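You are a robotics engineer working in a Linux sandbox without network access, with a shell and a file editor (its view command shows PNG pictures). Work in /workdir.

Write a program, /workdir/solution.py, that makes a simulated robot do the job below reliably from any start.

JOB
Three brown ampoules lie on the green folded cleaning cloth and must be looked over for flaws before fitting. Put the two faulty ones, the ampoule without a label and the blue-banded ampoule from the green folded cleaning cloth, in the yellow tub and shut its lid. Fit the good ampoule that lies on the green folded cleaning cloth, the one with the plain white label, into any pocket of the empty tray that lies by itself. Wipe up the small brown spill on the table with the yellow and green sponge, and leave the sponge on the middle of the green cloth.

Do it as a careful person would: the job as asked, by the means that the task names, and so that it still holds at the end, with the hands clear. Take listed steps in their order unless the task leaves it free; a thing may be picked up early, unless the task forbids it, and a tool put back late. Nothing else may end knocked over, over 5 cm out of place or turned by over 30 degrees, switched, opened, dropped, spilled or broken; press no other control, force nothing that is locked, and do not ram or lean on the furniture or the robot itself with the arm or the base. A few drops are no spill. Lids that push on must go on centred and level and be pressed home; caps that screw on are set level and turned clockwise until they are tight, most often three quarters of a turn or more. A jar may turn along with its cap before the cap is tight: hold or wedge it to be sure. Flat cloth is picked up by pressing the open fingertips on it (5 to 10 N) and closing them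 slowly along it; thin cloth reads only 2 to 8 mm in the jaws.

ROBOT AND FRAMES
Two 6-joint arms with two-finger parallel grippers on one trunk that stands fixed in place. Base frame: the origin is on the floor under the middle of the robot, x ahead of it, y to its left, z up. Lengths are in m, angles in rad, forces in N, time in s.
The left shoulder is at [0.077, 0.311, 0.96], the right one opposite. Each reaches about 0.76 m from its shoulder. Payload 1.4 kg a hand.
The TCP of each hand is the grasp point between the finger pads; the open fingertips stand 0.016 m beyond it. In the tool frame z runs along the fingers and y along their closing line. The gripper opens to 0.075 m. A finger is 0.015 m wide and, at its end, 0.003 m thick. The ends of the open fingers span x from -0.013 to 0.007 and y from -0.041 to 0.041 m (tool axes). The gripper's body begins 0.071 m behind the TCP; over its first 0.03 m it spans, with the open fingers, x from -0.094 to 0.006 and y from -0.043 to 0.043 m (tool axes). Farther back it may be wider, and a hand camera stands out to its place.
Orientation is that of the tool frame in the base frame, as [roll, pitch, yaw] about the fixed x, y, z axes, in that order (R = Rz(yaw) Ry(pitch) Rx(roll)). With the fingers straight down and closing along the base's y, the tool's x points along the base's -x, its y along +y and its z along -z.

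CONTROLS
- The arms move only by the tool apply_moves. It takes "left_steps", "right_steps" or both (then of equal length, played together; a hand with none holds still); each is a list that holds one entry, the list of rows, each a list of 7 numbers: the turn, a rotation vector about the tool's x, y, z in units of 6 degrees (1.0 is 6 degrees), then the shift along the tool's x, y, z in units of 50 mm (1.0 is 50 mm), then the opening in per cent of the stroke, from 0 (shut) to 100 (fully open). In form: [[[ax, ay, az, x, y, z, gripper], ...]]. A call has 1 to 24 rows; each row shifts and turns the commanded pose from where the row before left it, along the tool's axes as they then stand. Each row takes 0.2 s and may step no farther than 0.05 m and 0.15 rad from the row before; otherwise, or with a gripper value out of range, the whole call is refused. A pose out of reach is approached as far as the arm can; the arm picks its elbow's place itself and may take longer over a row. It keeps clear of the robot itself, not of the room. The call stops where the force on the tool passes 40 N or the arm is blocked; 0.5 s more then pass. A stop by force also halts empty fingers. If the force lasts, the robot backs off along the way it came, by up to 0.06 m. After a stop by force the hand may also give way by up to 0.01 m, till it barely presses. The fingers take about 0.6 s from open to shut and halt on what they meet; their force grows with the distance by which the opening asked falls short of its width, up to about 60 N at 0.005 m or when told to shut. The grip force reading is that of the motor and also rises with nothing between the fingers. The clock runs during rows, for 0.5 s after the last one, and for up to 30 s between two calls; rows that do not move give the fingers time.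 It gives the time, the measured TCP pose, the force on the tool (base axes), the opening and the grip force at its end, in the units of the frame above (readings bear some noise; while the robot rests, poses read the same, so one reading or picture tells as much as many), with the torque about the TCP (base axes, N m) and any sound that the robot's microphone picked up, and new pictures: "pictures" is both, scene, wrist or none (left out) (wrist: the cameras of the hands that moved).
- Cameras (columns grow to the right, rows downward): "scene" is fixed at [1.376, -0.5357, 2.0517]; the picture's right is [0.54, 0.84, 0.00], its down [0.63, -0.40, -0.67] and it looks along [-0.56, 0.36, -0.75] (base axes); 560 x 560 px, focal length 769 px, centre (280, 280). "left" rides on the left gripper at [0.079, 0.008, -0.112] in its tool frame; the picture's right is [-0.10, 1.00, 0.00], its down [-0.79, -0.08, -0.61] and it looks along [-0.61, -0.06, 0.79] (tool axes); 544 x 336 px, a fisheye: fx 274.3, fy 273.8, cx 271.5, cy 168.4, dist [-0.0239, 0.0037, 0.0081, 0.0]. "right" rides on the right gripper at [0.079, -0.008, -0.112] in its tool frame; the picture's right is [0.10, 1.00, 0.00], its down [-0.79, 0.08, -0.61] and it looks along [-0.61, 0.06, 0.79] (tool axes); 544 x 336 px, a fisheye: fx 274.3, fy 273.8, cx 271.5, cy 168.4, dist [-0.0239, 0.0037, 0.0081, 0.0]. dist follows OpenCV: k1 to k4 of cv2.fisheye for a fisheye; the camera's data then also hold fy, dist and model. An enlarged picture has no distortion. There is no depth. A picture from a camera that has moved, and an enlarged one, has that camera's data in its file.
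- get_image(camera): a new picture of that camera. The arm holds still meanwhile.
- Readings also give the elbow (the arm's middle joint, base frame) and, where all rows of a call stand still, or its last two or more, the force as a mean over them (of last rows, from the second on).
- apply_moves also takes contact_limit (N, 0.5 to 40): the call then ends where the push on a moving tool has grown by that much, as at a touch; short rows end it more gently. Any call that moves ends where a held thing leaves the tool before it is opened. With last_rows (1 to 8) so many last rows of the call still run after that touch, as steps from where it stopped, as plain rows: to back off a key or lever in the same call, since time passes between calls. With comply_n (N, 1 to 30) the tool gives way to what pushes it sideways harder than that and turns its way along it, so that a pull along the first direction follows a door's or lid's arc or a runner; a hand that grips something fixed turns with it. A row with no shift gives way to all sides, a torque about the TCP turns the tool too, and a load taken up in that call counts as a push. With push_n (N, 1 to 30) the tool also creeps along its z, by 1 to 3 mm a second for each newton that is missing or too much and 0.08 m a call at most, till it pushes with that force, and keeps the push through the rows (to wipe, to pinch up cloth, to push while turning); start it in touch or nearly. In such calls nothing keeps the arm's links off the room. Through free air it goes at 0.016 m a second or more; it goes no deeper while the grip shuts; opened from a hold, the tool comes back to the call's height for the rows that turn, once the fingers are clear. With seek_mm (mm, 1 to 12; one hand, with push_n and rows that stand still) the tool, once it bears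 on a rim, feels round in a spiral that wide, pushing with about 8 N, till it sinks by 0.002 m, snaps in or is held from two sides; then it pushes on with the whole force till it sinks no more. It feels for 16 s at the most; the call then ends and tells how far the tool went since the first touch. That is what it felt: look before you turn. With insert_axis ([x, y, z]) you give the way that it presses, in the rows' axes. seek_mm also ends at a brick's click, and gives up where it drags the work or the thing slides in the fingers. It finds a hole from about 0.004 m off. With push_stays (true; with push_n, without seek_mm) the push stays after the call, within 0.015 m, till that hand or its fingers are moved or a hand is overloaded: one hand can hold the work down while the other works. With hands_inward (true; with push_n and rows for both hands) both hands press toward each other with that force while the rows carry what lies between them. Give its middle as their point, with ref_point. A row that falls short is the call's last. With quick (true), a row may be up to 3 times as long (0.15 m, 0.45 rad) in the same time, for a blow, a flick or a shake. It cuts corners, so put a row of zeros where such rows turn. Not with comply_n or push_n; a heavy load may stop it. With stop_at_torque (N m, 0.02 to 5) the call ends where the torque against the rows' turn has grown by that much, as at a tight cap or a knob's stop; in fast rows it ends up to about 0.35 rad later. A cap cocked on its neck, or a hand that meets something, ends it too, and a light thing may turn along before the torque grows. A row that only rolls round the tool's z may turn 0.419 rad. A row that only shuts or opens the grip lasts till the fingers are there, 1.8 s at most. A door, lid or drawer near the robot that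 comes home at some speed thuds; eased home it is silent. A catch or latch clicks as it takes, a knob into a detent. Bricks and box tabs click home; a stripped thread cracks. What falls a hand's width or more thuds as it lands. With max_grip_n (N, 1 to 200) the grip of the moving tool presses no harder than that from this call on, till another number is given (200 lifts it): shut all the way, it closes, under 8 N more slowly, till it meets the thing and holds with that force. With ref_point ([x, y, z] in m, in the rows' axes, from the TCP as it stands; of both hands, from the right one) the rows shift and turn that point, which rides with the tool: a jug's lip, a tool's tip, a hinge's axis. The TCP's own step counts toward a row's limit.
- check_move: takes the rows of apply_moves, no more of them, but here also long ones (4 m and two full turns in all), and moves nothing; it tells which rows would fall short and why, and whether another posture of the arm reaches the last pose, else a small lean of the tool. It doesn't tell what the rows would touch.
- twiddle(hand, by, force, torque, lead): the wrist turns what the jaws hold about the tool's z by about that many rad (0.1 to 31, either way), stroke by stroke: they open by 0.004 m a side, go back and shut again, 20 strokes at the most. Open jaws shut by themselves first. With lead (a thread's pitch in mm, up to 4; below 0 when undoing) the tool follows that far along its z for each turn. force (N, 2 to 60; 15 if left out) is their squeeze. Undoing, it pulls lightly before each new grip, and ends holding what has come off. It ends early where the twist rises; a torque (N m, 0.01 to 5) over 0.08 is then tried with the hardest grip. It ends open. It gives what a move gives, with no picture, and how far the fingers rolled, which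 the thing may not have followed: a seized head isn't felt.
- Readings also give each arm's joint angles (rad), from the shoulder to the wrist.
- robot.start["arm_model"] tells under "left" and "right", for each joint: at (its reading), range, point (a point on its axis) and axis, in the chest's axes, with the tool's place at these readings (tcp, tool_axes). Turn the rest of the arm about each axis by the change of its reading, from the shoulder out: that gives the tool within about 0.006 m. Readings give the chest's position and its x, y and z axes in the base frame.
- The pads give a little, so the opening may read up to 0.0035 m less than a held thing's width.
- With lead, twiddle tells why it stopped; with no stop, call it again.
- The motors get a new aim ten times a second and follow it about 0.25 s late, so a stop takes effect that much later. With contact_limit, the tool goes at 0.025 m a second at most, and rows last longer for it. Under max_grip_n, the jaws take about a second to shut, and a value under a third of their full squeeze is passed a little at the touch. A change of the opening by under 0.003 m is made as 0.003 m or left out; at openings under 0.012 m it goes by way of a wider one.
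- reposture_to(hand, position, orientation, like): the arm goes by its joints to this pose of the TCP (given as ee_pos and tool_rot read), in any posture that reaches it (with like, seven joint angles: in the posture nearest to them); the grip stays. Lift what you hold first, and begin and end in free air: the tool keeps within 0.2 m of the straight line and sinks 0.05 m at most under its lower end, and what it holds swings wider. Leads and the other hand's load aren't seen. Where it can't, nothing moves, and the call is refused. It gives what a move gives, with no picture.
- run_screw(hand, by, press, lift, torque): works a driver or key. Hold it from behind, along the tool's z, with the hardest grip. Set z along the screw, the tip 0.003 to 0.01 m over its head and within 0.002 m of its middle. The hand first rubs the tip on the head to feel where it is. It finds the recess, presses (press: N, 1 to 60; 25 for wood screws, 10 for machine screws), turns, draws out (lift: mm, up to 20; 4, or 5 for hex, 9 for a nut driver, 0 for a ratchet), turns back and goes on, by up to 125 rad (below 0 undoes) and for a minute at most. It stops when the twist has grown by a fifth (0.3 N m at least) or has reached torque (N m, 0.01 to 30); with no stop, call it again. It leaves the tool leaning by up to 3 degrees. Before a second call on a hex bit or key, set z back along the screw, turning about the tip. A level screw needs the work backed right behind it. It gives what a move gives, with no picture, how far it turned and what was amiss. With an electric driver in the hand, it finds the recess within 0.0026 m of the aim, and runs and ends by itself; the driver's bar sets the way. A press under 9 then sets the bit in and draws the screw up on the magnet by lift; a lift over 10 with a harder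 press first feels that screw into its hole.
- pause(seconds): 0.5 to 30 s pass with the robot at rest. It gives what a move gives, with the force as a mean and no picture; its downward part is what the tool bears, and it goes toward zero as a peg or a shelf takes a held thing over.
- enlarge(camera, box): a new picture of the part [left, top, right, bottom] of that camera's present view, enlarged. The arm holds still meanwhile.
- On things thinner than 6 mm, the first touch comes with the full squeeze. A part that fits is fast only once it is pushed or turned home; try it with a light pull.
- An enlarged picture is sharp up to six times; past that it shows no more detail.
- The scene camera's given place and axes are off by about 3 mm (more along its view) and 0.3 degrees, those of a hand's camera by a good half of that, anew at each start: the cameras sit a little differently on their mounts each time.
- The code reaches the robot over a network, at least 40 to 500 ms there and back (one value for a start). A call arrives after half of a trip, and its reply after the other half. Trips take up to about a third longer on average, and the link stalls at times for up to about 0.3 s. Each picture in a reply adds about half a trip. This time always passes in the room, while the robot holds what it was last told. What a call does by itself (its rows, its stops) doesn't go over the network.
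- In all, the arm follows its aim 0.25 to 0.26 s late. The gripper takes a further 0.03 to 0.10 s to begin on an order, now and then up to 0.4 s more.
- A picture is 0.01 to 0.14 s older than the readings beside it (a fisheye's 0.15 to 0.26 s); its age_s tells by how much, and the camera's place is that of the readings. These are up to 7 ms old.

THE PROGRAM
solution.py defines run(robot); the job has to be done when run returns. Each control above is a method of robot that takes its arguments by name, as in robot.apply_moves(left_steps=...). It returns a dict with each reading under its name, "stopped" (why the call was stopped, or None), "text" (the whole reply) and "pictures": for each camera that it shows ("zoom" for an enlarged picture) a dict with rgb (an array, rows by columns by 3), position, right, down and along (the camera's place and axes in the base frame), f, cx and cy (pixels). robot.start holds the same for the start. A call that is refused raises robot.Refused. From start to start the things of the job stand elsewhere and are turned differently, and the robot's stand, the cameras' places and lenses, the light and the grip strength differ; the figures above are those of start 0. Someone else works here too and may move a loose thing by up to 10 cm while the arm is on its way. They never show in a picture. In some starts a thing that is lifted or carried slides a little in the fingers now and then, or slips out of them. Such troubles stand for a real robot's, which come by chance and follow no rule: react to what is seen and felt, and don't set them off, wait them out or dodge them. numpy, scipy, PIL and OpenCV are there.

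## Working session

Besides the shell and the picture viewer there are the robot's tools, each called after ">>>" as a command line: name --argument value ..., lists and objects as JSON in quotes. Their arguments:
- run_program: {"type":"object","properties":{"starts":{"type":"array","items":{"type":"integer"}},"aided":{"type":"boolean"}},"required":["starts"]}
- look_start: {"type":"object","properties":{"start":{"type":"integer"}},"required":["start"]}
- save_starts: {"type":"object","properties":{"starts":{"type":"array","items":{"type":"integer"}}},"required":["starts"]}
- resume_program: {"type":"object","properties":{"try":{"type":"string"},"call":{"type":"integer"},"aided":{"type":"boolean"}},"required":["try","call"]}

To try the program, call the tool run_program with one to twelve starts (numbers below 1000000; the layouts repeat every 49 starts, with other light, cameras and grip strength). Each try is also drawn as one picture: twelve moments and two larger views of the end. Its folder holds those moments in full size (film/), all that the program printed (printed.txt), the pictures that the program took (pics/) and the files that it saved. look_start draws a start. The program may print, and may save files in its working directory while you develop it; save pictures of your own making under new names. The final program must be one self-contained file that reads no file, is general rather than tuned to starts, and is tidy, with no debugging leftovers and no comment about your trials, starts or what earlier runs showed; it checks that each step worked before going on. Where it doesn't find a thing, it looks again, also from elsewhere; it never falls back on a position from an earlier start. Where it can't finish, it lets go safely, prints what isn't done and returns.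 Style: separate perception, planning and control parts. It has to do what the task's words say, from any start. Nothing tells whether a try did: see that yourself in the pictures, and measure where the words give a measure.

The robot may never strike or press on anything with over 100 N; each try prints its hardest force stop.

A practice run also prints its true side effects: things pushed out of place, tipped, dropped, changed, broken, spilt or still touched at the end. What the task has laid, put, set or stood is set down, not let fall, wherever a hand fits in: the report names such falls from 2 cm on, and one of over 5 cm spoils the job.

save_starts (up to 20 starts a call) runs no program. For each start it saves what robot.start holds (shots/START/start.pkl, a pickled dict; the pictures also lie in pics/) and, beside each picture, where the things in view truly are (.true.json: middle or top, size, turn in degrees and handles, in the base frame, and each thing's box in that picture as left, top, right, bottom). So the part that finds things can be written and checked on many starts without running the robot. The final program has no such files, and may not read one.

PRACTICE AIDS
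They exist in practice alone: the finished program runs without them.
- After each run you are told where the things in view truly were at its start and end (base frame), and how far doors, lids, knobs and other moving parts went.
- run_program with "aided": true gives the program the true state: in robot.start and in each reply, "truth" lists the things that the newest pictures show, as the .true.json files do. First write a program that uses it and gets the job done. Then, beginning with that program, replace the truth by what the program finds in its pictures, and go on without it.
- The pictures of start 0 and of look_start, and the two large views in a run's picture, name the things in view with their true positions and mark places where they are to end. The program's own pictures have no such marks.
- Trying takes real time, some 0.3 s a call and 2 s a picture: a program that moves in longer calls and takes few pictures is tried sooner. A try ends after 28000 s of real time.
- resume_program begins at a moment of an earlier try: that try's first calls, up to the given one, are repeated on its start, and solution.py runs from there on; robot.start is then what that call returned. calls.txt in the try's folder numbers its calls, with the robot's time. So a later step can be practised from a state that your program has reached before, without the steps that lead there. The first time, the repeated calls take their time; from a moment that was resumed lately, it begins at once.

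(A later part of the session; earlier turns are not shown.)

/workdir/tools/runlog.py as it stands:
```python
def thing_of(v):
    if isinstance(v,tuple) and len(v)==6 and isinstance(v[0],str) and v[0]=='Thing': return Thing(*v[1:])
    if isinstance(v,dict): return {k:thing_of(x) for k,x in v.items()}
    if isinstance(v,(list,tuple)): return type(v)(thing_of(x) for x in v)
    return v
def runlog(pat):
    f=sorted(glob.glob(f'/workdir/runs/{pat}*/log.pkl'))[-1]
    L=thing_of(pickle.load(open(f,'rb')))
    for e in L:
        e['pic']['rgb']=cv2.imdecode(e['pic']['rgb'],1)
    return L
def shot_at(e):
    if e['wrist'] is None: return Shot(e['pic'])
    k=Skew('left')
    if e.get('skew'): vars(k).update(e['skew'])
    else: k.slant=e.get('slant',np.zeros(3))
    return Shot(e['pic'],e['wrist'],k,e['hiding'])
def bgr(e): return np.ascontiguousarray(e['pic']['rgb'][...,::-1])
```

```bash
cd /workdir && cat src/f_control.py; sed -n 1,250p src/g_job.py
```

```text
# =============================================================================
# Control: moving the arms and taking pictures
# =============================================================================

JOINT_FRICTION = np.array([0.003, 0.013, 0.010, 0.006, 0.005, 0.005])      # rad of command lost to friction


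class Trouble(Exception):
    """A step did not go as planned."""


class Slipped(Trouble):
    """The load has left the fingers."""


class Link:
    """The connection to the robot, with its newest reading and the sounds that it has heard."""

    def __init__(self, robot):
        self.robot, self.reading, self.sounds, self.at_rest = robot, dict(robot.start), "", True

    def call(self, name, **arguments):
        try:
            reply = getattr(self.robot, name)(**arguments)
        except self.robot.Refused as refusal:
            raise Trouble(f"the robot refused a call ({refusal})") from refusal
        self.at_rest = name != "apply_moves"
        if "left_ee_pos" in reply:
            self.reading = reply
        self.sounds += " ".join(line for line in reply["text"].splitlines() if "heard" in line)
        return reply

    def scene(self):
        return Shot(self.call("get_image", camera="scene")["pictures"]["scene"])


class Arm:
    """One arm. It takes and gives true poses, which are its readings corrected by its `skew`."""

    def __init__(self, link, hand):
        self.link, self.hand, self.skew = link, hand, Skew(hand)
        self.aim, self.aim_known = self.reading, True       # the robot's commanded pose, tracked row by row
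        self.width = self.opening                           # the commanded opening
        self.load = None                                    # (name, kind, pose in the tool's axes)
        self.fisheye = Camera(link.reading["pictures"][hand])
        self.mount = np.linalg.inv(self.reading) @ self.fisheye.pose

    @property
    def reading(self):
        values = self.link.reading
        return frame(values[self.hand + "_ee_pos"], Rotation.from_euler("xyz", values[self.hand + "_tool_rot"]).as_matrix())

    @property
    def pose(self):
        return self.skew.true_pose(self.reading)

    @property
    def opening(self):
        return self.link.reading[self.hand + "_opening"]

    @property
    def hull(self):
        return hull_of(max(self.opening, 0.0), *(self.load[1:] if self.load else ()))

    def holds_anything(self):
        return self.opening > 0.002

    def holds_well(self, kind):
        """Whether the jaws stand as wide as a square grip on this kind of thing leaves them."""
        low, high = {"ampoule": (0.0075, 0.0135), "sponge": (0.027, 0.068)}[kind]
        return low < self.opening < high

    def _send(self, aims, **options):
        """Play commanded poses as rows. Returns whether all of them were within reach."""
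        percent = float(np.clip(100 * self.width / STROKE, 0, 100))
        for first in range(0, len(aims), 24):
            chain = np.array([self.aim, *aims[first:first + 24]])
            steps = np.linalg.inv(chain[:-1]) @ chain[1:]
            rows = np.column_stack([np.degrees(turn_of(steps[:, :3, :3])) / 6, steps[:, :3, 3] / 0.05, [percent] * len(steps)])
            reply = self.link.call("apply_moves", **{self.hand + "_steps": [rows.tolist()]}, **options)
            short = any("out of reach" in key for key in reply)
            self.aim = self.reading if reply["stopped"] or short else chain[-1]
            self.aim_known &= not (reply["stopped"] or short)
            if self.load and ("left the tool" in (reply["stopped"] or "") or not self.holds_anything()):
                raise Slipped(f"the {self.load[1]} slipped from the fingers")
            if reply["stopped"]:
                raise Trouble(f"the {self.hand} arm was stopped ({reply['stopped']})")
            if short:
                return False
        return True

    def follow(self, poses):
        """Lead the tool through poses, aiming each joint beyond them by what friction will take."""
        start = now = solve_arm(self.hand, self.reading)
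        slack = solve_arm(self.hand, self.aim) - now
        limit = np.clip(np.abs(slack), JOINT_FRICTION, 1.8 * JOINT_FRICTION)
        low, high = np.where(slack < 0, -limit, -JOINT_FRICTION), np.where(slack > 0, limit, JOINT_FRICTION)
        aims = [self.aim]
        for joints in solve_arm(self.hand, self.skew.reading(np.asarray(poses))):
            slack, now = np.clip(slack + 8 * (joints - now), low, high), joints
            aims.extend(line_between(aims[-1], arm_links(self.hand, joints + slack)[3], 0.04, 0.14))
        known = self.aim_known
        reached = self._send(aims[1:])
        if reached and not known and np.abs(now - start).max() > 0.1:
            self.aim, self.aim_known = arm_links(self.hand, solve_arm(self.hand, self.reading) + slack)[3], True
        return reached

    def move(self, goal, step=0.015):
        return self.follow(line_between(self.pose, goal, step))

    def settle(self, goal, tolerance=0.0015, tries=3):
        """Move straight to a pose and correct until the fingertips read within the tolerance."""
        for _ in range(tries):
            if np.linalg.norm(tip_of(self.pose) - tip_of(goal)) < tolerance and gap_between(self.pose, goal)[1] < 0.03:
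                break
            self.move(goal, 0.01)

    def lower(self, start, depth, lag=0.004, step=0.003, until=lambda: False):
        """Feel down from a pose until the tool trails by `lag`. Returns whether it met something."""
        for drop in span(step, depth, step):
            goal = shifted(start, -drop * UP)
            self.follow([goal])
            if until() or (tip_of(self.pose) - tip_of(goal))[2] > lag:
                return True
        return False

    def ease(self):
        """Take the push off what the tool has met."""
        self.move(shifted(self.pose, 0.0005 * UP))

    def grip(self, width, force=None):
        """Set the jaws, waiting until they are there."""
        self.width = width
        self._send([self.aim], **({} if force is None else {"max_grip_n": force}))

    def release(self, width):
        self.load = None
        self.grip(width)

    def look(self, point=None, radius=None, masked=True):
        """A picture from the hand's camera: the whole of it, or enlarged to show `radius` around a point."""
        if not self.link.at_rest:
            self.link.call("pause", seconds=0.5)
        if point is None:
            picture = self.link.call("get_image", camera=self.hand)["pictures"][self.hand]
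        else:
            lens, size = self.pose @ self.mount, self.fisheye.size
            half = min(self.fisheye.focal[0] * np.arctan(radius / np.linalg.norm(point - lens[:3, 3])), size[1] / 2 - 1)
            centre = np.clip(self.fisheye.project(point, lens), half, size - half - 1)
            box = [int(edge) for edge in (*(centre - half), *(centre + half))]
            picture = self.link.call("enlarge", camera=self.hand, box=box)["pictures"]["zoom"]
        own = [finger_points(side, self.opening, 0.02) for side in (1, -1)] + [palm_points(0.02)]
        if self.load:
            own.append(carry(self.load[2], 1.1 * skin_of(self.load[1])))
        return Shot(picture, self.reading, self.skew, [carry(self.reading, points) for points in own] if masked else ())


# =============================================================================
# The job: getting about, finding, picking and laying
# =============================================================================

GRIP_FORCE = {"ampoule": 15, "sponge": 9, "nothing": 15}
PARKING = {"left": [0.26, 0.47, 0.99], "right": [0.26, -0.47, 0.99]}
SURVEY_POINTS = [("right", [0.47, -0.24]), ("left", [0.45, 0.1]), ("right", [0.45, -0.05]), ("right", [0.58, -0.36]),
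                 ("left", [0.58, 0.0]), ("left", [0.45, 0.28])]


class Worker:
    """The skills that the steps of the job share."""

    def __init__(self, robot):
        self.link, self.world = Link(robot), World()
        self.arms = {hand: Arm(self.link, hand) for hand in HANDS}
        self.things = self.world.things

    def other(self, arm):
        return next(other for other in self.arms.values() if other is not arm)

    def planner(self, arm):
        return Planner(arm.skew, self.things)

    def best_arm(self, plan_with):
        """The arm with the cheapest plan, and that plan."""
        return min(((arm, plan_with(self.planner(arm))) for arm in self.arms.values()), key=lambda pair: pair[1].cost)

    def nearest_arm(self, point):
        return min(self.arms.values(), key=lambda arm: np.linalg.norm(point - SHOULDER_AXIS[arm.hand]))

    def go(self, arm, goal):
        distance, angle = gap_between(arm.pose, goal)
        if distance > 0.003 or angle > 0.03:
            path = self.planner(arm).route(arm.pose, goal, arm.hull, 0.02 if arm.load else 0.03)
            if path is None or not arm.follow(path) and gap_between(arm.pose, goal)[0] > 0.015:
                raise Trouble(f"the {arm.hand} arm found no clear way")

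    def park(self, arm):
        goal = tool_pose(PARKING[arm.hand], tool_rotation(bearing(arm.hand, PARKING[arm.hand]), 0.0))
        if gap_between(arm.pose, goal)[0] > 0.05:
            self.go(arm, goal)

    def travel(self, arm, goal):
        """Go to a pose by a clear way, with the other arm out of the work area."""
        self.park(self.other(arm))
        self.go(arm, goal)

    def view(self, arm, point, distance, target=None, yaw=None):
        """Bring a hand's camera to bear on a point. Returns whether it could."""
        bulky = bool(arm.load) and arm.load[1] == "sponge"
        plan = plan_view(self.planner(arm), point, distance, arm.hull, target, yaw, bulky)
        if plan:
            self.travel(arm, plan.poses[0])
        return bool(plan)

    def glance(self, arm, target=None, lid_moved=False):
        """Look from where the hand is. Returns whether the target was seen."""
        shot = arm.look()
        seen = self.world.observe(shot, target, lid_moved)
        arm.skew.slant = shot.slant
        return target in seen

    def survey(self, names):
        """Search the whole work area, with the fixed camera and then with the hands. Returns what is missing."""
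        missing = self.world.survey(self.link.scene(), names)
        for hand, place in SURVEY_POINTS:
            arm = self.arms[hand]
            if missing and self.view(arm, np.append(place, TABLE_Z), 0.4):
                missing = self.world.survey(arm.look(), missing)
        return missing

    def inspect(self, arm, name, lid_moved=False):
        """Look at a thing from close by; if it is not there, from other sides and then everywhere."""
        height, distance = {"tub": (0.09, 0.3), "cloth": (0.02, 0.3), "sponge": (0.04, 0.27)}.get(name, (0.0, 0.25))
        for attempt, (scale, swing) in enumerate(((1, 0), (1.25, 0.7), (1.25, -0.7), (1, 0), (1.25, 0.7))):
            if name not in self.things or attempt == 3:
                if self.survey([name]):
                    break
            elif attempt:
                self.world.notice_moves(self.link.scene())
            point = self.things[name].position + height * UP
            if self.view(arm, point, scale * distance, name, bearing(arm.hand, point) + swing):
                if self.glance(arm, name, lid_moved):
                    return
        raise Trouble(f"the {name} was not found")

    def spot(self, arm, label, near, reach):
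        """Look from where the hand is for the ampoules around a place. Returns whether this one was seen."""
        shot = arm.look(near, reach + 0.03)
        seen = self.world.observe_ampoules(shot, near, reach, label)
        arm.skew.slant = shot.slant
        return seen

    def find_ampoule(self, label):
        """Look an ampoule over where it should be, then from other sides and farther round."""
        last = self.things.pop(label, self.things["cloth"]).position
        around = [last + [0.1 * x, 0.1 * y, 0] for x, y in ((0, -1), (0, 1), (-0.8, 0), (1, 0))]
        farther = sorted(lattice(span(0.3, 0.62, 0.16), span(-0.4, 0.35, 0.15), [0]),
                         key=lambda place: np.linalg.norm((place - last)[:2]))
        looks = [(last, 0.23, 0), (last, 0.32, 0.7), (None, 0.26, 0), (last, 0.32, -0.7),
                 *((place, 0.3, 0) for place in around + farther)]
        for point, distance, swing in looks:
            if point is None:
                self.inspect(self.nearest_arm(self.things["cloth"].position), "cloth")
                point = self.things["cloth"].position
            arm, point = self.nearest_arm(point), np.append(point[:2], TABLE_Z + CLOTH_HEIGHT)
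            if self.view(arm, point, distance, yaw=bearing(arm.hand, point) + swing):
                self.glance(arm)
                if self.spot(arm, label, point, 0.42 * distance):
                    return True
        return False

    def locate(self, name):
        if name in NAMES:
            self.inspect(self.nearest_arm(self.things.get(name, self.things["tub"]).position), name)
        elif not self.find_ampoule(name):
            raise Trouble("the ampoule was not found")

    def sight_from_here(self, arm, name, reach):
        """Look for a thing from where the open hand is. Returns whether it is there."""
        thing = self.things[name]
        if thing.kind == "sponge":
            return self.glance(arm, name)
        if thing.ground != "cloth":
            self.glance(arm)
        return self.spot(arm, name, thing.position, reach)

    def hover(self, arm, name, purpose):
        """Bring the open hand over a thing until its own camera confirms the place. Returns the grasp's plan."""
        confirmed = False
        for _ in range(5):
            plan = plan_grasp(self.planner(arm), name, purpose)
            if not plan:
                raise Trouble(f"no grasp on the {self.things[name].kind} is within reach")
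            distance, angle = gap_between(arm.pose, plan.poses[0])
            if confirmed and distance < 0.02 and angle < 0.25:
                return plan
            self.travel(arm, plan.poses[0])
            place, confirmed = self.things[name].position, self.sight_from_here(arm, name, 0.04)
            if not confirmed:                           # the fingers may hide it
                if not self.view(arm, place, 0.25) or not self.sight_from_here(arm, name, 0.1):
                    break
                confirmed = np.linalg.norm(self.things[name].position - place) < 0.008
                if confirmed:
                    self.travel(arm, plan.poses[0])
        raise Trouble(f"the {self.things[name].kind} is no longer where it was")

    def pick(self, arm, name, purpose):
        """Hover over a thing, feel for the ground beside it, grip it and lift it."""
        kind = self.things[name].kind
        self.park(self.other(arm))
        arm.grip(JAWS[kind])
        plan = self.hover(arm, name, purpose)
        grasp = plan.poses[-1]
        if kind == "ampoule":
            arm.move(shifted(grasp, 0.02 * UP))
            arm.settle(shifted(grasp, 0.012 * UP), 0.002)
            arm.lower(shifted(grasp, 0.012 * UP), 0.033)
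            if self.things[name].ground != "cloth":
                arm.ease()
        else:
            arm.settle(shifted(grasp, 0.036 * UP), 0.002)
            arm.move(shifted(grasp, 0.004 * UP), 0.008)
            arm.lower(shifted(grasp, 0.004 * UP), 0.03)
            arm.move(shifted(arm.pose, (0.006 - 0.02 * abs(grasp[2, 1])) * UP), 0.003)
        arm.grip(0.0, GRIP_FORCE[kind])
        if not arm.holds_well(kind):
            arm.grip(JAWS[kind])
            arm.move(plan.poses[0])
            raise Trouble(f"the grip missed the {kind}")
        arm.load = (name, kind, plan.held)
        del self.things[name]
        arm.move(shifted(grasp, 0.025 * UP), 0.008)

    def lay(self, arm, plan):
        """Set the load down until it bears, let go and draw back."""
        name, kind, held = arm.load
        self.travel(arm, plan.poses[0])
        arm.settle(shifted(plan.poses[-1], 0.01 * UP), 0.003)
        arm.lower(shifted(plan.poses[-1], 0.01 * UP), 0.033)
        arm.ease()
        self.leave(arm, arm.pose @ held)
        arm.release(JAWS[kind])
        arm.move(shifted(arm.pose, HOVER * UP), 0.01)

    def leave(self, arm, pose):
        """Note where the load has been left or has fallen."""
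        name, kind, _ = arm.load
        on_cloth = self.world.covers("cloth", pose[:3, 3])
        height = TABLE_Z + CLOTH_HEIGHT * on_cloth + AMPOULE_RADIUS * (kind == "ampoule")
        self.things[name] = Thing(kind, np.append(pose[:2, 3], height), np.arctan2(pose[1, 0], pose[0, 0]),
                                  ground="cloth" if on_cloth else "table")

    def lay_aside(self, arm):
        """Lay the load on a bare place that suits both arms, pointing away from the other one."""
        _, kind, held = arm.load
        shots = [self.link.scene()]
        if self.view(arm, self.things["tray"].position, 0.33):
            shots.append(arm.look())
        places = self.world.free_places(shots, 0.062 if kind == "sponge" else 0.036)
        if not len(places):
            raise Trouble(f"there is no free place for the {kind}")
        reaches = [np.linalg.norm((places - SHOULDER_AXIS[each.hand])[:, :2], axis=1) for each in (arm, self.other(arm))]
        from_tub = np.linalg.norm(places - self.things["tub"].position, axis=1)
        costs = 30 * np.maximum(np.maximum(reaches[0] - 0.03, reaches[1]), 0.46) + 30 * np.maximum(0.16 - from_tub, 0)
        handiest = np.column_stack([places, costs])[np.argsort(costs)[:100]]
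        plan = plan_laying(self.planner(arm), kind, held, handiest, bearing(self.other(arm).hand, handiest[0, :3]))
        if not plan:
            raise Trouble(f"no free place for the {kind} is within reach")
        self.lay(arm, plan)

    def drag_sponge(self):
        """Press the fingertips on a sponge that lies too far out for a grasp, and draw it closer."""
        arm, plan = self.best_arm(plan_drag)
        if not plan:
            raise Trouble("the sponge is out of reach")
        above, on, _, end = plan.poses
        arm.grip(DRAG_JAWS)
        self.travel(arm, above)
        arm.settle(shifted(on, 0.012 * UP), 0.003)
        arm.lower(shifted(on, 0.012 * UP), 0.03)
        end = shifted(end, ((tip_of(arm.pose) - tip_of(on))[2] - 0.004) * UP)
        arm.move(end, 0.008)
        arm.move(shifted(end, HOVER * UP), 0.01)
        self.things["sponge"] = replace(self.things["sponge"], position=np.append(tip_of(end)[:2], TABLE_Z))

    def fetch(self, name, purpose, prepare=lambda arm: None):
        """Take a thing in the hand that suits `purpose`, by way of a handier place if no easy grasp does.

        `prepare(arm)` is called while that hand is still empty.
        """
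        holder = next((arm for arm in self.arms.values() if arm.load), None)
        if holder:
            held_name, kind, held = holder.load
            if held_name == name and holder.holds_well(kind) and np.isfinite(purpose(self.planner(holder), held)):
                return holder
            self.lay_aside(holder)
        for tilt in (EASY_TILT, MOST_TILT, MOST_TILT):
            self.locate(name)
            arm, plan = self.best_arm(lambda planner: plan_grasp(planner, name, purpose, tilt))
            if plan:
                prepare(arm)
                self.pick(arm, name, purpose)
                return arm
            arm, plan = self.best_arm(lambda planner: plan_grasp(planner, name, any_purpose, tilt))
            if plan:
                self.pick(arm, name, any_purpose)
```

```bash
cd /workdir && sed -n 250,545p src/g_job.py
```

```text
                self.pick(arm, name, any_purpose)
                self.lay_aside(arm)
            elif name == "sponge":
                self.drag_sponge()
        raise Trouble("no arm can take it there")

    def recover(self):
        """After trouble: note what has fallen and draw the hands back from whatever they are near."""
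        self.link.call("pause", seconds=1.5)
        for arm in self.arms.values():
            if arm.load and not arm.holds_anything():
                self.leave(arm, arm.pose @ arm.load[2])
                arm.load = None
            if self.planner(arm).clearance(arm.pose, arm.hull) < 0.015:
                ways = np.array([shifted(arm.pose, 0.03 * way) for way in (UP, unit(UP - arm.pose[:3, 2]), -arm.pose[:3, 2])])
                arm.move(ways[np.argmax(self.planner(arm).clearance(ways, arm.hull))], 0.01)


# =============================================================================
# The job: its steps
# =============================================================================

class Job(Worker):
    ATTEMPTS = 5

    def take_stock(self):
        """Find the things, and let the hands learn their skews."""
        missing = self.world.survey(self.link.scene(), NAMES)
        for arm in self.arms.values():
            self.park(arm)
        missing = missing and self.survey(missing)
        if {"cloth", "tub", "tray"} & set(missing):
            raise Trouble("not found: " + ", ".join(missing))
        self.learn_skews()

    def learn_skews(self):
        """Let both hands and the fixed camera look at the tray; they have to agree on where it lies."""
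        def sight_with(arm):
            self.inspect(arm, "tray")
            self.sight_tray(arm)
            return self.things["tray"], arm.reading, arm.pose

        left, right = self.arms.values()
        others, (first, _, _) = dict(self.things), sight_with(right)
        self.park(right)
        scene = self.link.scene()
        fixed = self.world.sight(scene, {"tray": first}, 0.06).get("tray")
        sights = {arm: sight_with(arm) for arm in (left, right)}
        if np.linalg.norm(sights[right][0].position - first.position) > 0.008:
            raise Trouble("the tray has been moved")
        trays = [fixed] if fixed else [tray for tray, _, _ in sights.values()]
        tray = replace(first, position=np.mean([each.position for each in trays], axis=0),
                       yaw=np.mean([each.yaw for each in trays]))
        for arm, (seen, reading, pose) in sights.items():
            arm.skew.learn(reading, tray.pose @ np.linalg.inv(seen.pose) @ pose)
        self.things.update(others, tray=tray)
        self.world.notice_moves(scene)
        self.inspect(self.nearest_arm(self.things["tub"].position), "tub")

    def tub_is_below(self, arm):
        """From over the tub: whether it stands where it was seen. Its place is trued up to this posture."""
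        shot, tub = arm.look(), self.things["tub"]
        (fitted,), (quality,), slant = refine(shot, [tub])
        if quality < 0.4 or np.linalg.norm(fitted.position - tub.position) > 0.025:
            return False
        self.things["tub"], arm.skew.slant = replace(fitted, lid=tub.lid), slant
        return True

    def discard(self, label):
        """Lower a faulty ampoule into the tub as far as the hand fits, and let it go."""
        if label in self.things and self.world.covers("tub", self.things[label].position, 0.03):
            if not self.find_ampoule(label):            # it slipped over the tub and lies nowhere around it
                return
        arm = self.fetch(label, lambda planner, held: plan_tub_release(planner, held).cost)
        for looks in range(4):
            before, plan = self.things["tub"], plan_tub_release(self.planner(arm), arm.load[2])
            if not plan:
                raise Trouble("the tub is out of reach")
            self.travel(arm, plan.poses[0])
            if self.tub_is_below(arm):
                break
            self.inspect(arm, "tub")
            if looks and np.linalg.norm(self.things["tub"].position - before.position) < 0.01:
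                self.travel(arm, plan.poses[0])
                break
        else:
            raise Trouble("the tub keeps moving")
        poses = self.things["tub"].pose @ np.linalg.inv(before.pose) @ plan.poses
        arm.settle(poses[0], 0.003)
        try:
            arm.move(poses[-1], 0.008)
        except Slipped:
            if not self.world.covers("tub", (arm.pose @ arm.load[2])[:3, 3]):
                raise
        arm.release(TUB_JAWS)
        self.link.call("pause", seconds=0.5)
        arm.move(poses[0], 0.012)

    def shut_lid(self):
        """Lead the lid over with the shut fingertips, then press it down until its catch takes."""
        def next_goal():
            return np.radians(60) if self.things["tub"].lid > np.radians(80) else 0.0

        clicked, presses = False, 0
        for _ in range(7):
            if not clicked:
                arm, _ = self.best_arm(lambda planner: plan_lid_push(planner, next_goal()))
            self.inspect(arm, "tub", lid_moved=True)
            tub, goal = self.things["tub"], next_goal()
            if clicked and tub.lid < 0.45 or presses >= 3 and tub.lid < 0.1:
                self.things["tub"] = replace(tub, lid=0.0)
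                return
            plan = plan_lid_push(self.planner(arm), goal)
            clicked = bool(plan) and self.push_lid(arm, plan, goal, 0.009 + 0.003 * min(presses, 2))
            presses += bool(plan) and goal == 0
        raise Trouble("the lid did not shut")

    def push_lid(self, arm, plan, goal, lag):
        """Carry out one push; a shut lid is pressed until the tool trails by `lag`. Returns whether it clicked."""
        arm.grip(0.0, GRIP_FORCE["nothing"])
        self.travel(arm, plan.poses[0])
        arm.settle(plan.poses[0], 0.004)
        arm.move(plan.poses[1], 0.012)
        self.things["tub"] = replace(self.things["tub"], lid=goal)
        self.link.sounds = ""
        if goal > 0:
            arm.follow(plan.poses[2:])
            outward = (self.things["tub"].pose @ lid_frame(goal))[:3, 2]
            arm.move(shifted(arm.pose, 0.015 * outward))
            arm.move(shifted(arm.pose, -0.02 * arm.pose[:3, 2]))
            return False
        above = shifted(plan.poses[-1], 0.012 * UP)
        arm.follow([*(pose for pose in plan.poses[2:] if pose[2, 3] > above[2, 3]), above])
        if "click" not in self.link.sounds:
            arm.lower(above, 0.027 + lag, lag, until=lambda: "click" in self.link.sounds)
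        arm.move(shifted(arm.pose, 0.035 * UP))
        return "click" in self.link.sounds

    def sight_tray(self, arm):
        """Look closely at the tray below the hand."""
        shot = arm.look(self.things["tray"].position, 0.12)
        found = self.world.sight(shot, {"tray": self.things["tray"]}, 0.03)
        if not found:
            raise Trouble("the tray is no longer where it was")
        self.things["tray"], arm.skew.slant = found["tray"], shot.slant

    def sight_heel(self, arm):
        """Look at the tray and the held ampoule. Returns the ampoule's lowest point in the tray's axes."""
        name, kind, held = arm.load
        self.sight_tray(arm)
        fitted, quality = fit_held(arm.look((arm.pose @ held)[:3, 3], 0.032, masked=False), held)
        if quality > 0.5:
            arm.load = (name, kind, fitted)
        return heel_of(np.linalg.inv(self.things["tray"].pose) @ arm.pose @ arm.load[2])

    def lead_into_pocket(self, arm, pocket, slope):
        """Line the ampoule's foot up by eye and dip it into a pocket, close to its end. Returns the pocket."""
        entry = -0.0213

        def goal(height):
            return seat_pose(self.things["tray"], [entry, pocket, height], slope) @ np.linalg.inv(arm.load[2])

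        for look in range(20):
            along, across, height = self.sight_heel(arm)
            if height < 0.009:
                pocket = POCKETS[np.argmin(np.abs(POCKETS - across))]
            ahead, aside, slack = along - entry, abs(across - pocket), 1 + 0.03 * look
            if height < 0.0052 and aside < 0.002 and ahead < 0.0018 * slack:
                return pocket
            square = gap_between(arm.pose, goal(height))[1] < 0.05
            if square and aside < 0.0016 * slack and abs(ahead) < 0.0018 * slack and height < 0.014:
                arm.move(goal(0.003), 0.003)
                continue
            if height < 0.007:
                arm.move(shifted(arm.pose, 0.007 * UP), 0.004)
            arm.settle(goal(0.011 if height < 0.02 else 0.013), 0.001)
        raise Trouble("the ampoule's foot did not find a pocket")

    def fit_good_ampoule(self):
        """Put the ampoule into a pocket foot first, let the rest of it sink in, and see that it lies flat."""
        arm = self.fetch("plain", lambda planner, held: choose_pocket(planner, held)[-1],
                         lambda arm: self.inspect(arm, "tray"))
        pocket, slope, _ = choose_pocket(self.planner(arm), arm.load[2])
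        self.travel(arm, seat_pose(self.things["tray"], [-0.021, pocket, 0.028], slope) @ np.linalg.inv(arm.load[2]))
        before = self.things["tray"].position
        if not self.glance(arm, "tray") or np.linalg.norm(self.things["tray"].position - before) > 0.03:
            self.inspect(arm, "tray")
            raise Trouble("the tray is no longer where it was")
        pocket, tray = self.lead_into_pocket(arm, pocket, slope), self.things["tray"]
        self.things["plain"] = Thing("ampoule", carry(tray.pose, [0, pocket, SEATED_HEIGHT]), tray.yaw, ground="plastic")
        arm.release(0.02)
        for rise in (0.035, 0.025):
            arm.move(shifted(arm.pose, rise * UP), 0.007)
            self.sight_tray(arm)
            tray = self.things["tray"]
            if lies_seated(arm.look(carry(tray.pose, [0, pocket, SEATED_HEIGHT]), 0.04), tray, pocket):
                return
        raise Trouble("the ampoule does not lie flat in its pocket")

    def sponge_cost(self, planner, held):
        wipe = plan_wipe(planner, held).cost if "spill" in self.things else 0.0
        return wipe + min(self.plan_sponge_rest(planner, held).cost, 15.0)

    def plan_sponge_rest(self, planner, held):
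        return plan_laying(planner, "sponge", held, [[*self.things["cloth"].position + CLOTH_HEIGHT * UP, 0.0]])

    def wipe(self):
        """Rub the sponge to and fro over the spill until none of it is seen."""
        if "spill" not in self.things:
            self.locate("spill")
        if not any(arm.load for arm in self.arms.values()):
            self.locate("cloth")                        # later the sponge is in the camera's way
        arm = self.fetch("sponge", self.sponge_cost, lambda arm: self.inspect(arm, "spill"))
        for _ in range(4):
            plan = plan_wipe(self.planner(arm), arm.load[2])
            if not plan:
                raise Trouble("the spill is out of reach")
            if not arm.holds_well("sponge"):
                raise Trouble("the sponge has turned in the fingers")
            above, on = plan.poses[:2]
            self.travel(arm, above)
            arm.settle(shifted(on, 0.012 * UP), 0.003)
            if not arm.lower(shifted(on, 0.012 * UP), 0.036):
                raise Trouble("the sponge did not meet the table")
            corners = shifted(plan.poses[1:], ((tip_of(arm.pose) - tip_of(on))[2] - 0.004) * UP)
            arm.follow(np.concatenate([line_between(a, b, 0.01) for a, b in zip(corners, corners[1:])]))
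            arm.move(above, 0.01)
            if self.spill_is_gone(arm):
                del self.things["spill"]
                return
        raise Trouble("some of the spill is left")

    def spill_is_gone(self, arm):
        spill = self.things["spill"]
        for swing in (0.0, 0.8, -0.8):
            if self.view(arm, spill.position, 0.24, yaw=bearing(arm.hand, spill.position) + swing):
                area, middle, in_view = spill_left(arm.look(spill.position, 0.12), spill)
                if area > 2e-5:
                    self.things["spill"] = replace(spill, position=middle)
                    return False
                if in_view:
                    return True
        return False

    def rest_sponge(self):
        """Lay the sponge on the middle of the cloth and see that it lies there."""
        arm = self.fetch("sponge", lambda planner, held: self.plan_sponge_rest(planner, held).cost)
        self.world.notice_moves(self.link.scene())
        plan = self.plan_sponge_rest(self.planner(arm), arm.load[2])
        if not plan:
            raise Trouble("the cloth is out of reach")
        self.lay(arm, plan)
        self.locate("sponge")
        if np.linalg.norm((self.things["sponge"].position - self.things["cloth"].position)[:2]) > 0.02:
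            raise Trouble("the sponge lies off the middle of the cloth")

    def attempt(self, step):
        """Carry out a step, starting it again after trouble. Returns the last trouble if it never works."""
        trouble = None
        for _ in range(self.ATTEMPTS):
            try:
                if trouble:
                    self.recover()
                step()
                return None
            except (Trouble, LookupError, ValueError, cv2.error) as error:
                trouble = error
                print("  trouble:", trouble)
        return trouble

    def clear_hands(self):
        for arm in self.arms.values():
            if arm.load:
                self.lay_aside(arm)
        for arm in self.arms.values():
            self.park(arm)

    def run(self):
        steps = [("find the things", self.take_stock, ()),
                 ("put the ampoule without a label in the tub", lambda: self.discard("bare"), (0,)),
                 ("put the blue-banded ampoule in the tub", lambda: self.discard("blue"), (0,)),
                 ("shut the tub's lid", self.shut_lid, (1, 2)),
                 ("fit the good ampoule into the tray", self.fit_good_ampoule, (0,)),
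                 ("wipe up the spill", self.wipe, (0,)),
                 ("leave the sponge on the middle of the cloth", self.rest_sponge, (0,)),
                 ("clear the hands", self.clear_hands, ())]
        done = set()
        for number, (words, step, needs) in enumerate(steps):
            trouble = self.attempt(step) if done.issuperset(needs) else "an earlier step is not done"
            print(f"NOT DONE: {words} ({trouble})" if trouble else f"done: {words}")
            if not trouble:
                done.add(number)


def run(robot):
    Job(robot).run()
```

```bash
cd /workdir && cat tools/lib.py tools/debug.py; cat /tmp/s.py; cat /tmp/f.py; ls runs | tail -20
```

```text
import glob,pickle,json,sys
sys.path.insert(0,'/workdir/tools')
for f in sorted(glob.glob('/workdir/src/*.py')): exec(compile(open(f).read(),f,'exec'))
from sheet import sheet
from layouts import layout,from_truth
np.set_printoptions(precision=4,suppress=True,linewidth=170)
def start(i): return pickle.load(open(f'/workdir/shots/{i}/start.pkl','rb'))
exec(open('/workdir/tools/vis.py').read())
exec(open('/workdir/tools/runlog.py').read())
def tru(e,key):
    return [((np.array(t['centre'])*1000).round().astype(int).tolist(), t.get('yaw')) for t in (e['truth'] or []) if key in t['name'] and 'centre' in t and t['centre'][1]<0.5]
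def true_sponge(e):
    t=[t for t in (e['truth'] or []) if t['name']=='sponge' and 'corners' in t]
    if not t: return None
    t=t[0]; c=np.array(t['corners'])[:,:2]; a,b=c[1]-c[0],c[2]-c[1]
    d=a if np.linalg.norm(a)>np.linalg.norm(b) else b
    z=t['centre'][2]-0.016
    return Thing('sponge',np.array([*t['centre'][:2],z]),np.arctan2(d[1],d[0]),ground='cloth' if z>0.735 else 'table')
def cloth_cases():
    out=[]
    for r in ['018_start62','018_start72','018_start88','019_start111','019_start117','020_start91','020_start58','020_start55','020_start98','020_start166']:
        for i,e in enumerate(runlog(r)):
            t=true_sponge(e)
            if e['wrist'] is not None and t and abs(t.position[2]-0.74)<0.002 and any(u[0]=='sight' and 'sponge' in u[1][1] for u in e.get('uses',[])): out.append((r,i,e,t))
    return out


# ---- development wrapper (never part of the final file)
import functools, pickle, time as _time, traceback
np.set_printoptions(precision=4, suppress=True, linewidth=170)
LOG = []; STATE = {'tag': '', 'truth': None, 'calls': 0}
_DBG = open('debug.txt', 'w')
def dbg(*a): print(f"[{STATE['calls']:3d}]", *a, file=_DBG, flush=True)
_call = Link.call
def call(self, name, **kw):
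    r = _call(self, name, **kw); STATE['calls'] += 1
    if r.get('truth'): STATE['truth'] = r['truth']
    extra = [l[:140] for l in r['text'].split('\n') if 'heard' in l or 'out of reach' in l]
    o = tuple(round(r.get(h + '_opening', 0), 3) for h in HANDS)
    if name == 'apply_moves' and STATE.get('o') and max(abs(a - b) for a, b in zip(o, STATE['o'])) > 0.0015 and len(next(iter(kw.values()))[0]) > 1: dbg('   opening', o)
    if 'left_opening' in r: STATE['o'] = o
    if r.get('stopped') or extra: dbg('   !', r.get('stopped') or '', extra)
    return r
Link.call = call
_shot = Shot.__init__
def shot_init(self, picture, reading=None, skew=None, hiding=()):
    self.index = len(LOG)
    p = dict(picture); p['rgb'] = cv2.imencode('.png', picture['rgb'])[1]
    LOG.append(dict(tag=STATE['tag'], pic=p, wrist=reading, hiding=hiding, truth=STATE['truth'], call=STATE['calls'], skew=skew and dict(vars(skew))))
    _shot(self, picture, reading, skew, hiding)
Shot.__init__ = shot_init
def fmt(v):
    if isinstance(v, Thing): return f"{v.kind}{(v.position*1000).round().astype(int).tolist()} y{np.degrees(v.yaw):.0f}" + (f" lid{np.degrees(v.lid):.0f}" if v.kind == 'tub' else '')
    if isinstance(v, Arm): return v.hand[0].upper()
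    if isinstance(v, Shot): return f"#{v.index}"
    if isinstance(v, Plan): return f"Plan({v.cost:.1f})"
    if isinstance(v, np.ndarray) and v.shape == (4, 4): return f"tip{(tip_of(v)*1000).round().astype(int).tolist()} t{np.degrees(np.arccos(np.clip(-v[2,2],-1,1))):.0f}"
    if isinstance(v, np.ndarray): return str((v*1000).round(1).tolist()) if v.size < 5 else 'arr'
    if isinstance(v, dict): return '{' + ', '.join(fmt(x) for x in v.values()) + '}'
    if isinstance(v, (list, tuple)): return '(' + ', '.join(fmt(x) for x in v) + ')'
    if isinstance(v, (float, np.floating)): return f"{v:.3g}"
    if callable(v) or isinstance(v, (World, Worker, Planner)): return ''
    return str(v)
def trace(owner, name, enter=False, args=True, after=None):
    f = getattr(owner, name) if owner else globals()[name]
    @functools.wraps(f)
    def g(*a, **k):
        text = name + ' ' + (' '.join(filter(None, map(fmt, a))) if args else ' '.join(fmt(x) for x in a if isinstance(x, (Shot, Arm, str))))
        if enter: STATE['tag'] = name; dbg('>', text)
        if a and isinstance(a[0], Shot) or len(a) > 1 and isinstance(a[1], Shot):
            LOG[next(x for x in a if isinstance(x, Shot)).index].setdefault('uses', []).append((name, [dict(x.things) if isinstance(x, World) else x for x in a if not isinstance(x, Shot)]))
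        r = f(*a, **k)
        if not enter: dbg('   ', text, '->', fmt(r), after(*a) if after else '')
        return r
    if owner: setattr(owner, name, g)
    else: globals()[name] = g
for n in ('take_stock', 'discard', 'shut_lid', 'push_lid', 'fit_good_ampoule', 'check_seat', 'wipe', 'rest_sponge', 'pick', 'lay', 'lay_aside', 'drag_sponge', 'inspect', 'find_ampoule', 'survey', 'recover'):
    if hasattr(Job, n): trace(Job, n, True)
def true_seat(job, arm=None):
    T = STATE['truth'] or []; am = [t for t in T if t['name'] == 'ampoule' and t['centre'][0] < 0.62]; tr = [t for t in T if t['name'] == 'empty ampoule tray' and 'centre' in t and t['centre'][2] < 0.726]
    s = ''
    if arm:
        est = carry(np.linalg.inv(job.things['tray'].pose), (arm.pose @ arm.load[2])[:3, 3]); h = arm.load[2]
        s = f"est {fmt(est)} held {fmt(h[:3,3])} {np.degrees(np.arctan2(-h[2,0],-h[0,0])):.0f}"
    if am and tr:
        true = np.subtract(am[0]['centre'], [*tr[0]['centre'][:2], 0.72]) @ turn(np.radians(tr[0]['yaw'] + 90) * UP)
        s += f" TRUE {fmt(true)} tray {fmt(np.array(tr[0]['centre'][:2]))}" + (f" ERR {fmt(true - est)}" if arm else '')
    return s
trace(Skew, 'learn', args=False, after=lambda s, *a: s.hand + fmt(s.shift) + fmt(s.twist)); trace(Job, 'sight_heel', after=true_seat); trace(Job, 'tub_is_below'); trace(Job, 'go', after=lambda job, arm, goal: fmt(tip_of(arm.pose) - tip_of(goal)))
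trace(Arm, 'lower', after=lambda arm, *a: fmt(arm.pose) + f" F{arm.link.reading[arm.hand+'_wrist_force']}"); trace(Arm, 'grip', after=lambda arm, *a: arm.opening)
trace(World, 'sight', args=False); trace(World, 'observe_ampoules', args=False, after=lambda w, *a: fmt({k: v for k, v in w.things.items() if v.kind == 'ampoule'}))
_refine = refine
def refine(shot, things):
    r = _refine(shot, things); LOG[shot.index].setdefault('fits', []).append((things, r)); dbg('      refine', fmt(shot), [t.kind for t in things], fmt(r[1]), fmt(r[2])); return r
trace(None, 'spill_left', args=False); trace(None, 'lies_seated', args=False, after=lambda *a: true_seat(None)); trace(None, 'fit_ampoule', args=False) if 0 else None
_print = print
def print(*a, **k):
    _print(*a, **k)
    if 'file' not in k:
        dbg('PRINT', *a)
        if any(isinstance(x, Exception) and not isinstance(x, Trouble) for x in a): _print(traceback.format_exc())
def MAIN(job): job.run()
def run(robot):
    t0 = _time.time()
    try: MAIN(Job(robot))
    finally:
        dbg('cpu', _time.process_time(), 'wall', _time.time() - t0)
        def plain(v):
            if isinstance(v, Thing): return ('Thing', v.kind, v.position, v.yaw, v.lid, v.ground)
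            if isinstance(v, dict): return {k: plain(x) for k, x in v.items()}
            if isinstance(v, (list, tuple)): return type(v)(plain(x) for x in v)
            return v
        pickle.dump(plain(LOG), open('log.pkl', 'wb'))
import sys; sys.argv=['x','[]']; exec(open('/workdir/tools/mock.py').read()); print=_print
for i in (3,13,26,34,47):
    T=world(i); T['tub']=replace(T['tub'],lid=0.); del T['bare'],T['blue']
    P=Planner(Skew('left'),T); g=plan_grasp(P,'plain',lambda p,h:choose_pocket(p,h)[-1]); P=P.without('plain'); held=g.held
    print(i,T['tray'].position,T['tub'].position,choose_pocket(P,held))
    for pocket in POCKETS[[0,4,9]]:
        pose=seat_pose(T['tray'],[-0.028,pocket,0.004],np.radians(22))@np.linalg.inv(held); hull=hull_of(.016,'ampoule',held); r=[]
        boxes=P.boxes
        for b in boxes:
            P.boxes=[b]; c=P.clearance(raised(pose[None],0.03,0),hull,('table','tray')).min()
            if c<0.016: r.append((b[0],round(float(c)*1000)))
        P.boxes=boxes; print('   ',P.joints(pose).round(2),r)
exec(open('/workdir/tools/lib.py').read())
L=runlog('023_start181')
out=[]
for i,e in enumerate(L):
    if i<73: continue
    for u in e.get('uses',[]):
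        if u[0]=='observe_ampoules':
            things,near,reach,wanted=u[1]
            s=shot_at(e); tray=things['tray']; true=carry(tray.pose,[0.002,0.005,0.008])
            if not s.camera.sees(s.camera.project(true),30) or np.linalg.norm((true-near)[:2],np.inf)>reach: continue
            g=Thing('ampoule',np.append(near[:2],TABLE_Z+TRAY_HEIGHT-0.004+AMPOULE_RADIUS),ground='plastic')
            m=search(s,g,reach,3)
            print(i,[(round(float(sc),2),((t.position-true)*1000).round().astype(int).tolist(),round(np.degrees(t.yaw))) for sc,t in m],[ (f[0][0].ground,np.round(f[1][1],2)) for f in e.get('fits',[])])
            if len(out)<4:
                px=s.camera.project(true).astype(int); r=int(0.04*s.camera.focal[0]/np.linalg.norm(true-s.camera.pose[:3,3])); sl=(slice(max(px[1]-r,0),px[1]+r),slice(max(px[0]-r,0),px[0]+r))
                out.append([cv2.resize(x,(330,330)) for x in (bgr(e)[sl],cv2.cvtColor((255*s.colours['amber']*s.clear)[sl].astype(np.uint8),cv2.COLOR_GRAY2BGR))])
sheet([o[k] for k in (0,1) for o in out],4,'/tmp/v.png',1,['']*8)
020_start166
020_start55
020_start58
020_start91
020_start93
020_start98
021_start111
021_start55
021_start98
022_start166
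022_start55
022_start91
022_start93
022_start98
023_start157
023_start158
023_start165
023_start172
023_start181
023_start188
```

```bash
cd /workdir && cat tools/mock.py; cat tools/show.py; cat tools/tr.sh
```

```text
# kinematic dry run of the whole job: ideal arms, true places instead of pictures
exec(open('/workdir/tools/lib.py').read())
import time
def world(i):
    L=layout(i%49); P=lambda p,z=TABLE_Z:np.array([p[0],p[1],z])
    T=dict(cloth=Thing('cloth',P(L['cloth'])),tray=Thing('tray',P(L['tray'])),spill=Thing('spill',P(L['tray']+[0,-0.17])),
      sponge=Thing('sponge',P(L['sponge']),L['sponge'][2]),tub=Thing('tub',P(L['tub']),L['tub'][2],np.radians(120)))
    for n,y in(('plain',-0.055),('blue',0),('bare',0.05)): T[n]=Thing('ampoule',P(L['cloth']+[0.006,y],0.7452),ground='cloth')
    if i>=49:
        g=np.random.default_rng(i)
        for n,s in(('tub',.006),('sponge',.006),('tray',.004),('spill',.005)): T[n]=replace(T[n],position=T[n].position+[*g.normal(0,s,2),0],yaw=T[n].yaw+g.normal(0,.05 if n!='tray' else .02))
    return T
class FakeLink:
    def __init__(s,robot): s.reading=dict(robot); s.sounds=''; s.at_rest=True
    def call(s,*a,**k): pass
    def scene(s): return None
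class FakeArm(Arm):
    reading=None; opening=0.075
    def __init__(s,link,hand): s.link,s.hand,s.skew,s.load=link,hand,Skew(hand),None; s.reading=rpose(link.reading,hand); s.worst=1; s.job=None
    def follow(s,poses):
        poses=np.asarray(poses); q=solve_arm(s.hand,s.skew.reading(poses)); m=joint_margin(q).min()
        if m<s.worst: s.worst=m; s.where=STEP[0]
        s.reading=s.skew.reading(poses[-1]); return True
    def lower(s,start,depth,*a,**k): s.move(shifted(start,-(0.012 if s.load or s.opening!=.075 else 0.01)*UP)); s.link.sounds='click'; return True
    def grip(s,width,force=None): s.opening=width if width>0 else {.032:.0095,.075:.05}.get(s.opening,0) if force and STEP[0]!='shut_lid' else 0
    def look(s,*a,**k): return None
Link,Arm=FakeLink,FakeArm; STEP=['']; EV=[]
def free(self,shots,radius):
    pts=lattice(span(.24+radius,.62,.01),span(-.45,.42,.01),[TABLE_Z]); ok=np.ones(len(pts),bool)
    for n,t in self.things.items():
        for pose,half in boxes_of(t) or [(t.pose,np.array([.03,.03,0]))]:
            if pose[2,3]<.8: ok&=np.linalg.norm(np.maximum(np.abs(carry(np.linalg.inv(pose),pts))-half,0)[:,:2],axis=1)>radius
    tr=self.things['tray'].position; ok&=(pts[:,0]>tr[0]-0.085+radius)&(pts[:,0]<tr[0]+.2)&(pts[:,1]>tr[1]-.27)
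    return pts[ok]
World.free_places=free; World.notice_moves=lambda *a:None
lies_seated=lambda *a:True; spill_left=lambda *a:(0,None,True)
class Fake(Job):
    def take_stock(s):
        s.truth=world(s.i); s.things.update({k:v for k,v in s.truth.items() if k in NAMES})
        for a in s.arms.values(): s.park(a)
        for h in('right','left','right'): s.inspect(s.arms[h],'tray')
        s.inspect(s.nearest_arm(s.things['tub'].position),'tub')
        if s.i>=49:
            g=np.random.default_rng(s.i+1)
            for a in s.arms.values(): a.skew.shift=g.normal(0,[.006,.008,.003]); a.skew.twist=g.normal(0,[.025,.045,.035])
    def survey(s,names): return names
    def glance(s,arm,target=None,lid_moved=False): return True
    def spot(s,arm,label,near,reach):
        s.things.update({k:v for k,v in s.truth.items() if v.kind=='ampoule'}); return label in s.things
    def pick(s,arm,name,p):
        Job.pick(s,arm,name,p); s.truth.pop(name,None); EV.append(f"{name[:2]}{arm.hand[0].upper()}{np.degrees(np.arccos(-arm.pose[2,2])):.0f}")
    def leave(s,arm,pose): Job.leave(s,arm,pose); s.truth[arm.load[0]]=s.things[arm.load[0]]
    def drag_sponge(s): EV.append('DRAG'); Job.drag_sponge(s)
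    def tub_is_below(s,arm): return True
    def sight_tray(s,arm): pass
    def sight_seat(s,*a): return frame([0.0005,a[-1],SEATED_HEIGHT])
    def lead_into_pocket(s,arm,pocket,slope):
        if slope<.38: EV.append(f'slope{np.degrees(slope):.0f}')
        return Job.lead_into_pocket(s,arm,pocket,slope)
    def sight_heel(s,arm): return heel_of(np.linalg.inv(s.things['tray'].pose)@arm.pose@arm.load[2])
    def push_lid(s,arm,plan,goal,lag): EV.append(f"l{arm.hand[0].upper()}{plan.cost:.0f}"); return Job.push_lid(s,arm,plan,goal,lag)
for n in('discard','shut_lid','fit_good_ampoule','wipe','rest_sponge','clear_hands'):
    def w(s,*a,n=n): STEP[0]=n; return getattr(Job,n)(s,*a)
    setattr(Fake,n,w)
_print=print
def print(*a):
    if not a[0].startswith('done'): EV.append('!!'+' '.join(map(str,a))[:70])
if __name__=='__main__':
  for i in eval(sys.argv[1]):
    t=time.time(); EV.clear(); j=Fake(start(i%49)); j.i=i; j.run()
    lim=[f"LIMIT {a.hand} {a.worst:.2f} {a.where}" for a in j.arms.values() if a.worst<-0.03]
    ev=[e for k,e in enumerate(EV) if e not in EV[:k] or not e.startswith('!!')]
    _print(i,f'({i%49})',*ev,*lim,f'{time.time()-t:.0f}s',flush=True)
import sys; exec(open('/workdir/tools/lib.py').read())
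L=runlog(sys.argv[1]); idx=eval(sys.argv[2]); cols=int(sys.argv[3]) if len(sys.argv)>3 else 3; sc=float(sys.argv[4]) if len(sys.argv)>4 else 1
ims=[]
for i in idx:
    e=L[i]; im=bgr(e)
    if len(sys.argv)>5:
        s=shot_at(e)
        for things,(fitted,q,sl) in e.get('fits',[]):
            im=draw(s,im[...,::-1],[p for t in fitted for p in parts_of(t)],s.pose_with(sl))
    ims.append(im)
sheet(ims,cols,'/tmp/v.png',sc,[f"#{i} {L[i]['tag']}" for i in idx])
#!/bin/sh
# tools/tr.sh RUN from to
grep -v "refine\|^\[...\]     go [LR] tip\[260" /workdir/runs/$1/debug.txt | awk -v a=$2 -v b=$3 '{n=substr($0,2,index($0,"]")-2)+0} n>=a && n<=b' | sed 's/  */ /g; s/-> None//; s/observe_ampoules/amp/' | cut -c1-${4:-170}
```

```bash
cd /workdir && python3 /tmp/s.py; ls shots/34 shots/34/pics
```

```text
3 [ 0.34 -0.08  0.72] [ 0.482 -0.09   0.72 ] (np.float64(-0.0065), np.float64(0.3141592653589793), np.float64(1.5988793322177024))
    [-1.1   1.04  0.98  0.65  0.43 -1.05] [('shelf', 10), ('trunk', 3)]
    [-1.05  0.87  1.32  0.46  0.42 -0.99] [('shelf', 10), ('trunk', 3)]
    [-0.96  0.7   1.65  0.26  0.4  -0.9 ] [('shelf', 10), ('trunk', 3)]
13 [ 0.34 -0.03  0.72] [ 0.585 -0.04   0.72 ] (np.float64(-0.0065), np.float64(0.3141592653589793), np.float64(1.5988793322177024))
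    [-1.05  0.87  1.3   0.47  0.42 -0.99] [('shelf', 10), ('trunk', 3)]
    [-0.98  0.74  1.58  0.3   0.4  -0.92] [('shelf', 10), ('trunk', 3)]
    [-0.88  0.59  1.86  0.13  0.37 -0.82] [('shelf', 10), ('trunk', 3)]
26 [0.34 0.02 0.72] [ 0.582 -0.076  0.72 ] (np.float64(-0.0065), np.float64(0.3141592653589793), np.float64(1.5988793322177024))
    [-0.99  0.74  1.57  0.31  0.4  -0.93] [('shelf', 10), ('trunk', 3)]
    [-0.91  0.62  1.8   0.16  0.38 -0.85] [('shelf', 10), ('trunk', 3)]
    [-0.78  0.5   2.04 -0.    0.34 -0.72] [('shelf', 10), ('trunk', 3)]
34 [ 0.34 -0.08  0.72] [ 0.529 -0.071  0.72 ] (np.float64(-0.0065), np.float64(0.3141592653589793), np.float64(1.5988793322177024))
    [-1.1   1.04  0.98  0.65  0.43 -1.05] [('shelf', 10), ('trunk', 3)]
    [-1.05  0.87  1.32  0.46  0.42 -0.99] [('shelf', 10), ('trunk', 3)]
    [-0.96  0.7   1.65  0.26  0.4  -0.9 ] [('shelf', 10), ('trunk', 3)]
47 [0.34 0.02 0.72] [ 0.552 -0.006  0.72 ] (np.float64(-0.0065), np.float64(0.3141592653589793), np.float64(1.5988793322177024))
    [-0.99  0.74  1.57  0.31  0.4  -0.93] [('shelf', 10), ('trunk', 3)]
    [-0.91  0.62  1.8   0.16  0.38 -0.85] [('shelf', 10), ('trunk', 3)]
    [-0.78  0.5   2.04 -0.    0.34 -0.72] [('shelf', 10), ('trunk', 3)]
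shots/34:
pics
start.pkl

shots/34/pics:
000_left.json
000_left.png
000_left.true.json
000_right.json
000_right.png
000_right.true.json
000_scene.json
000_scene.png
000_scene.true.json
```

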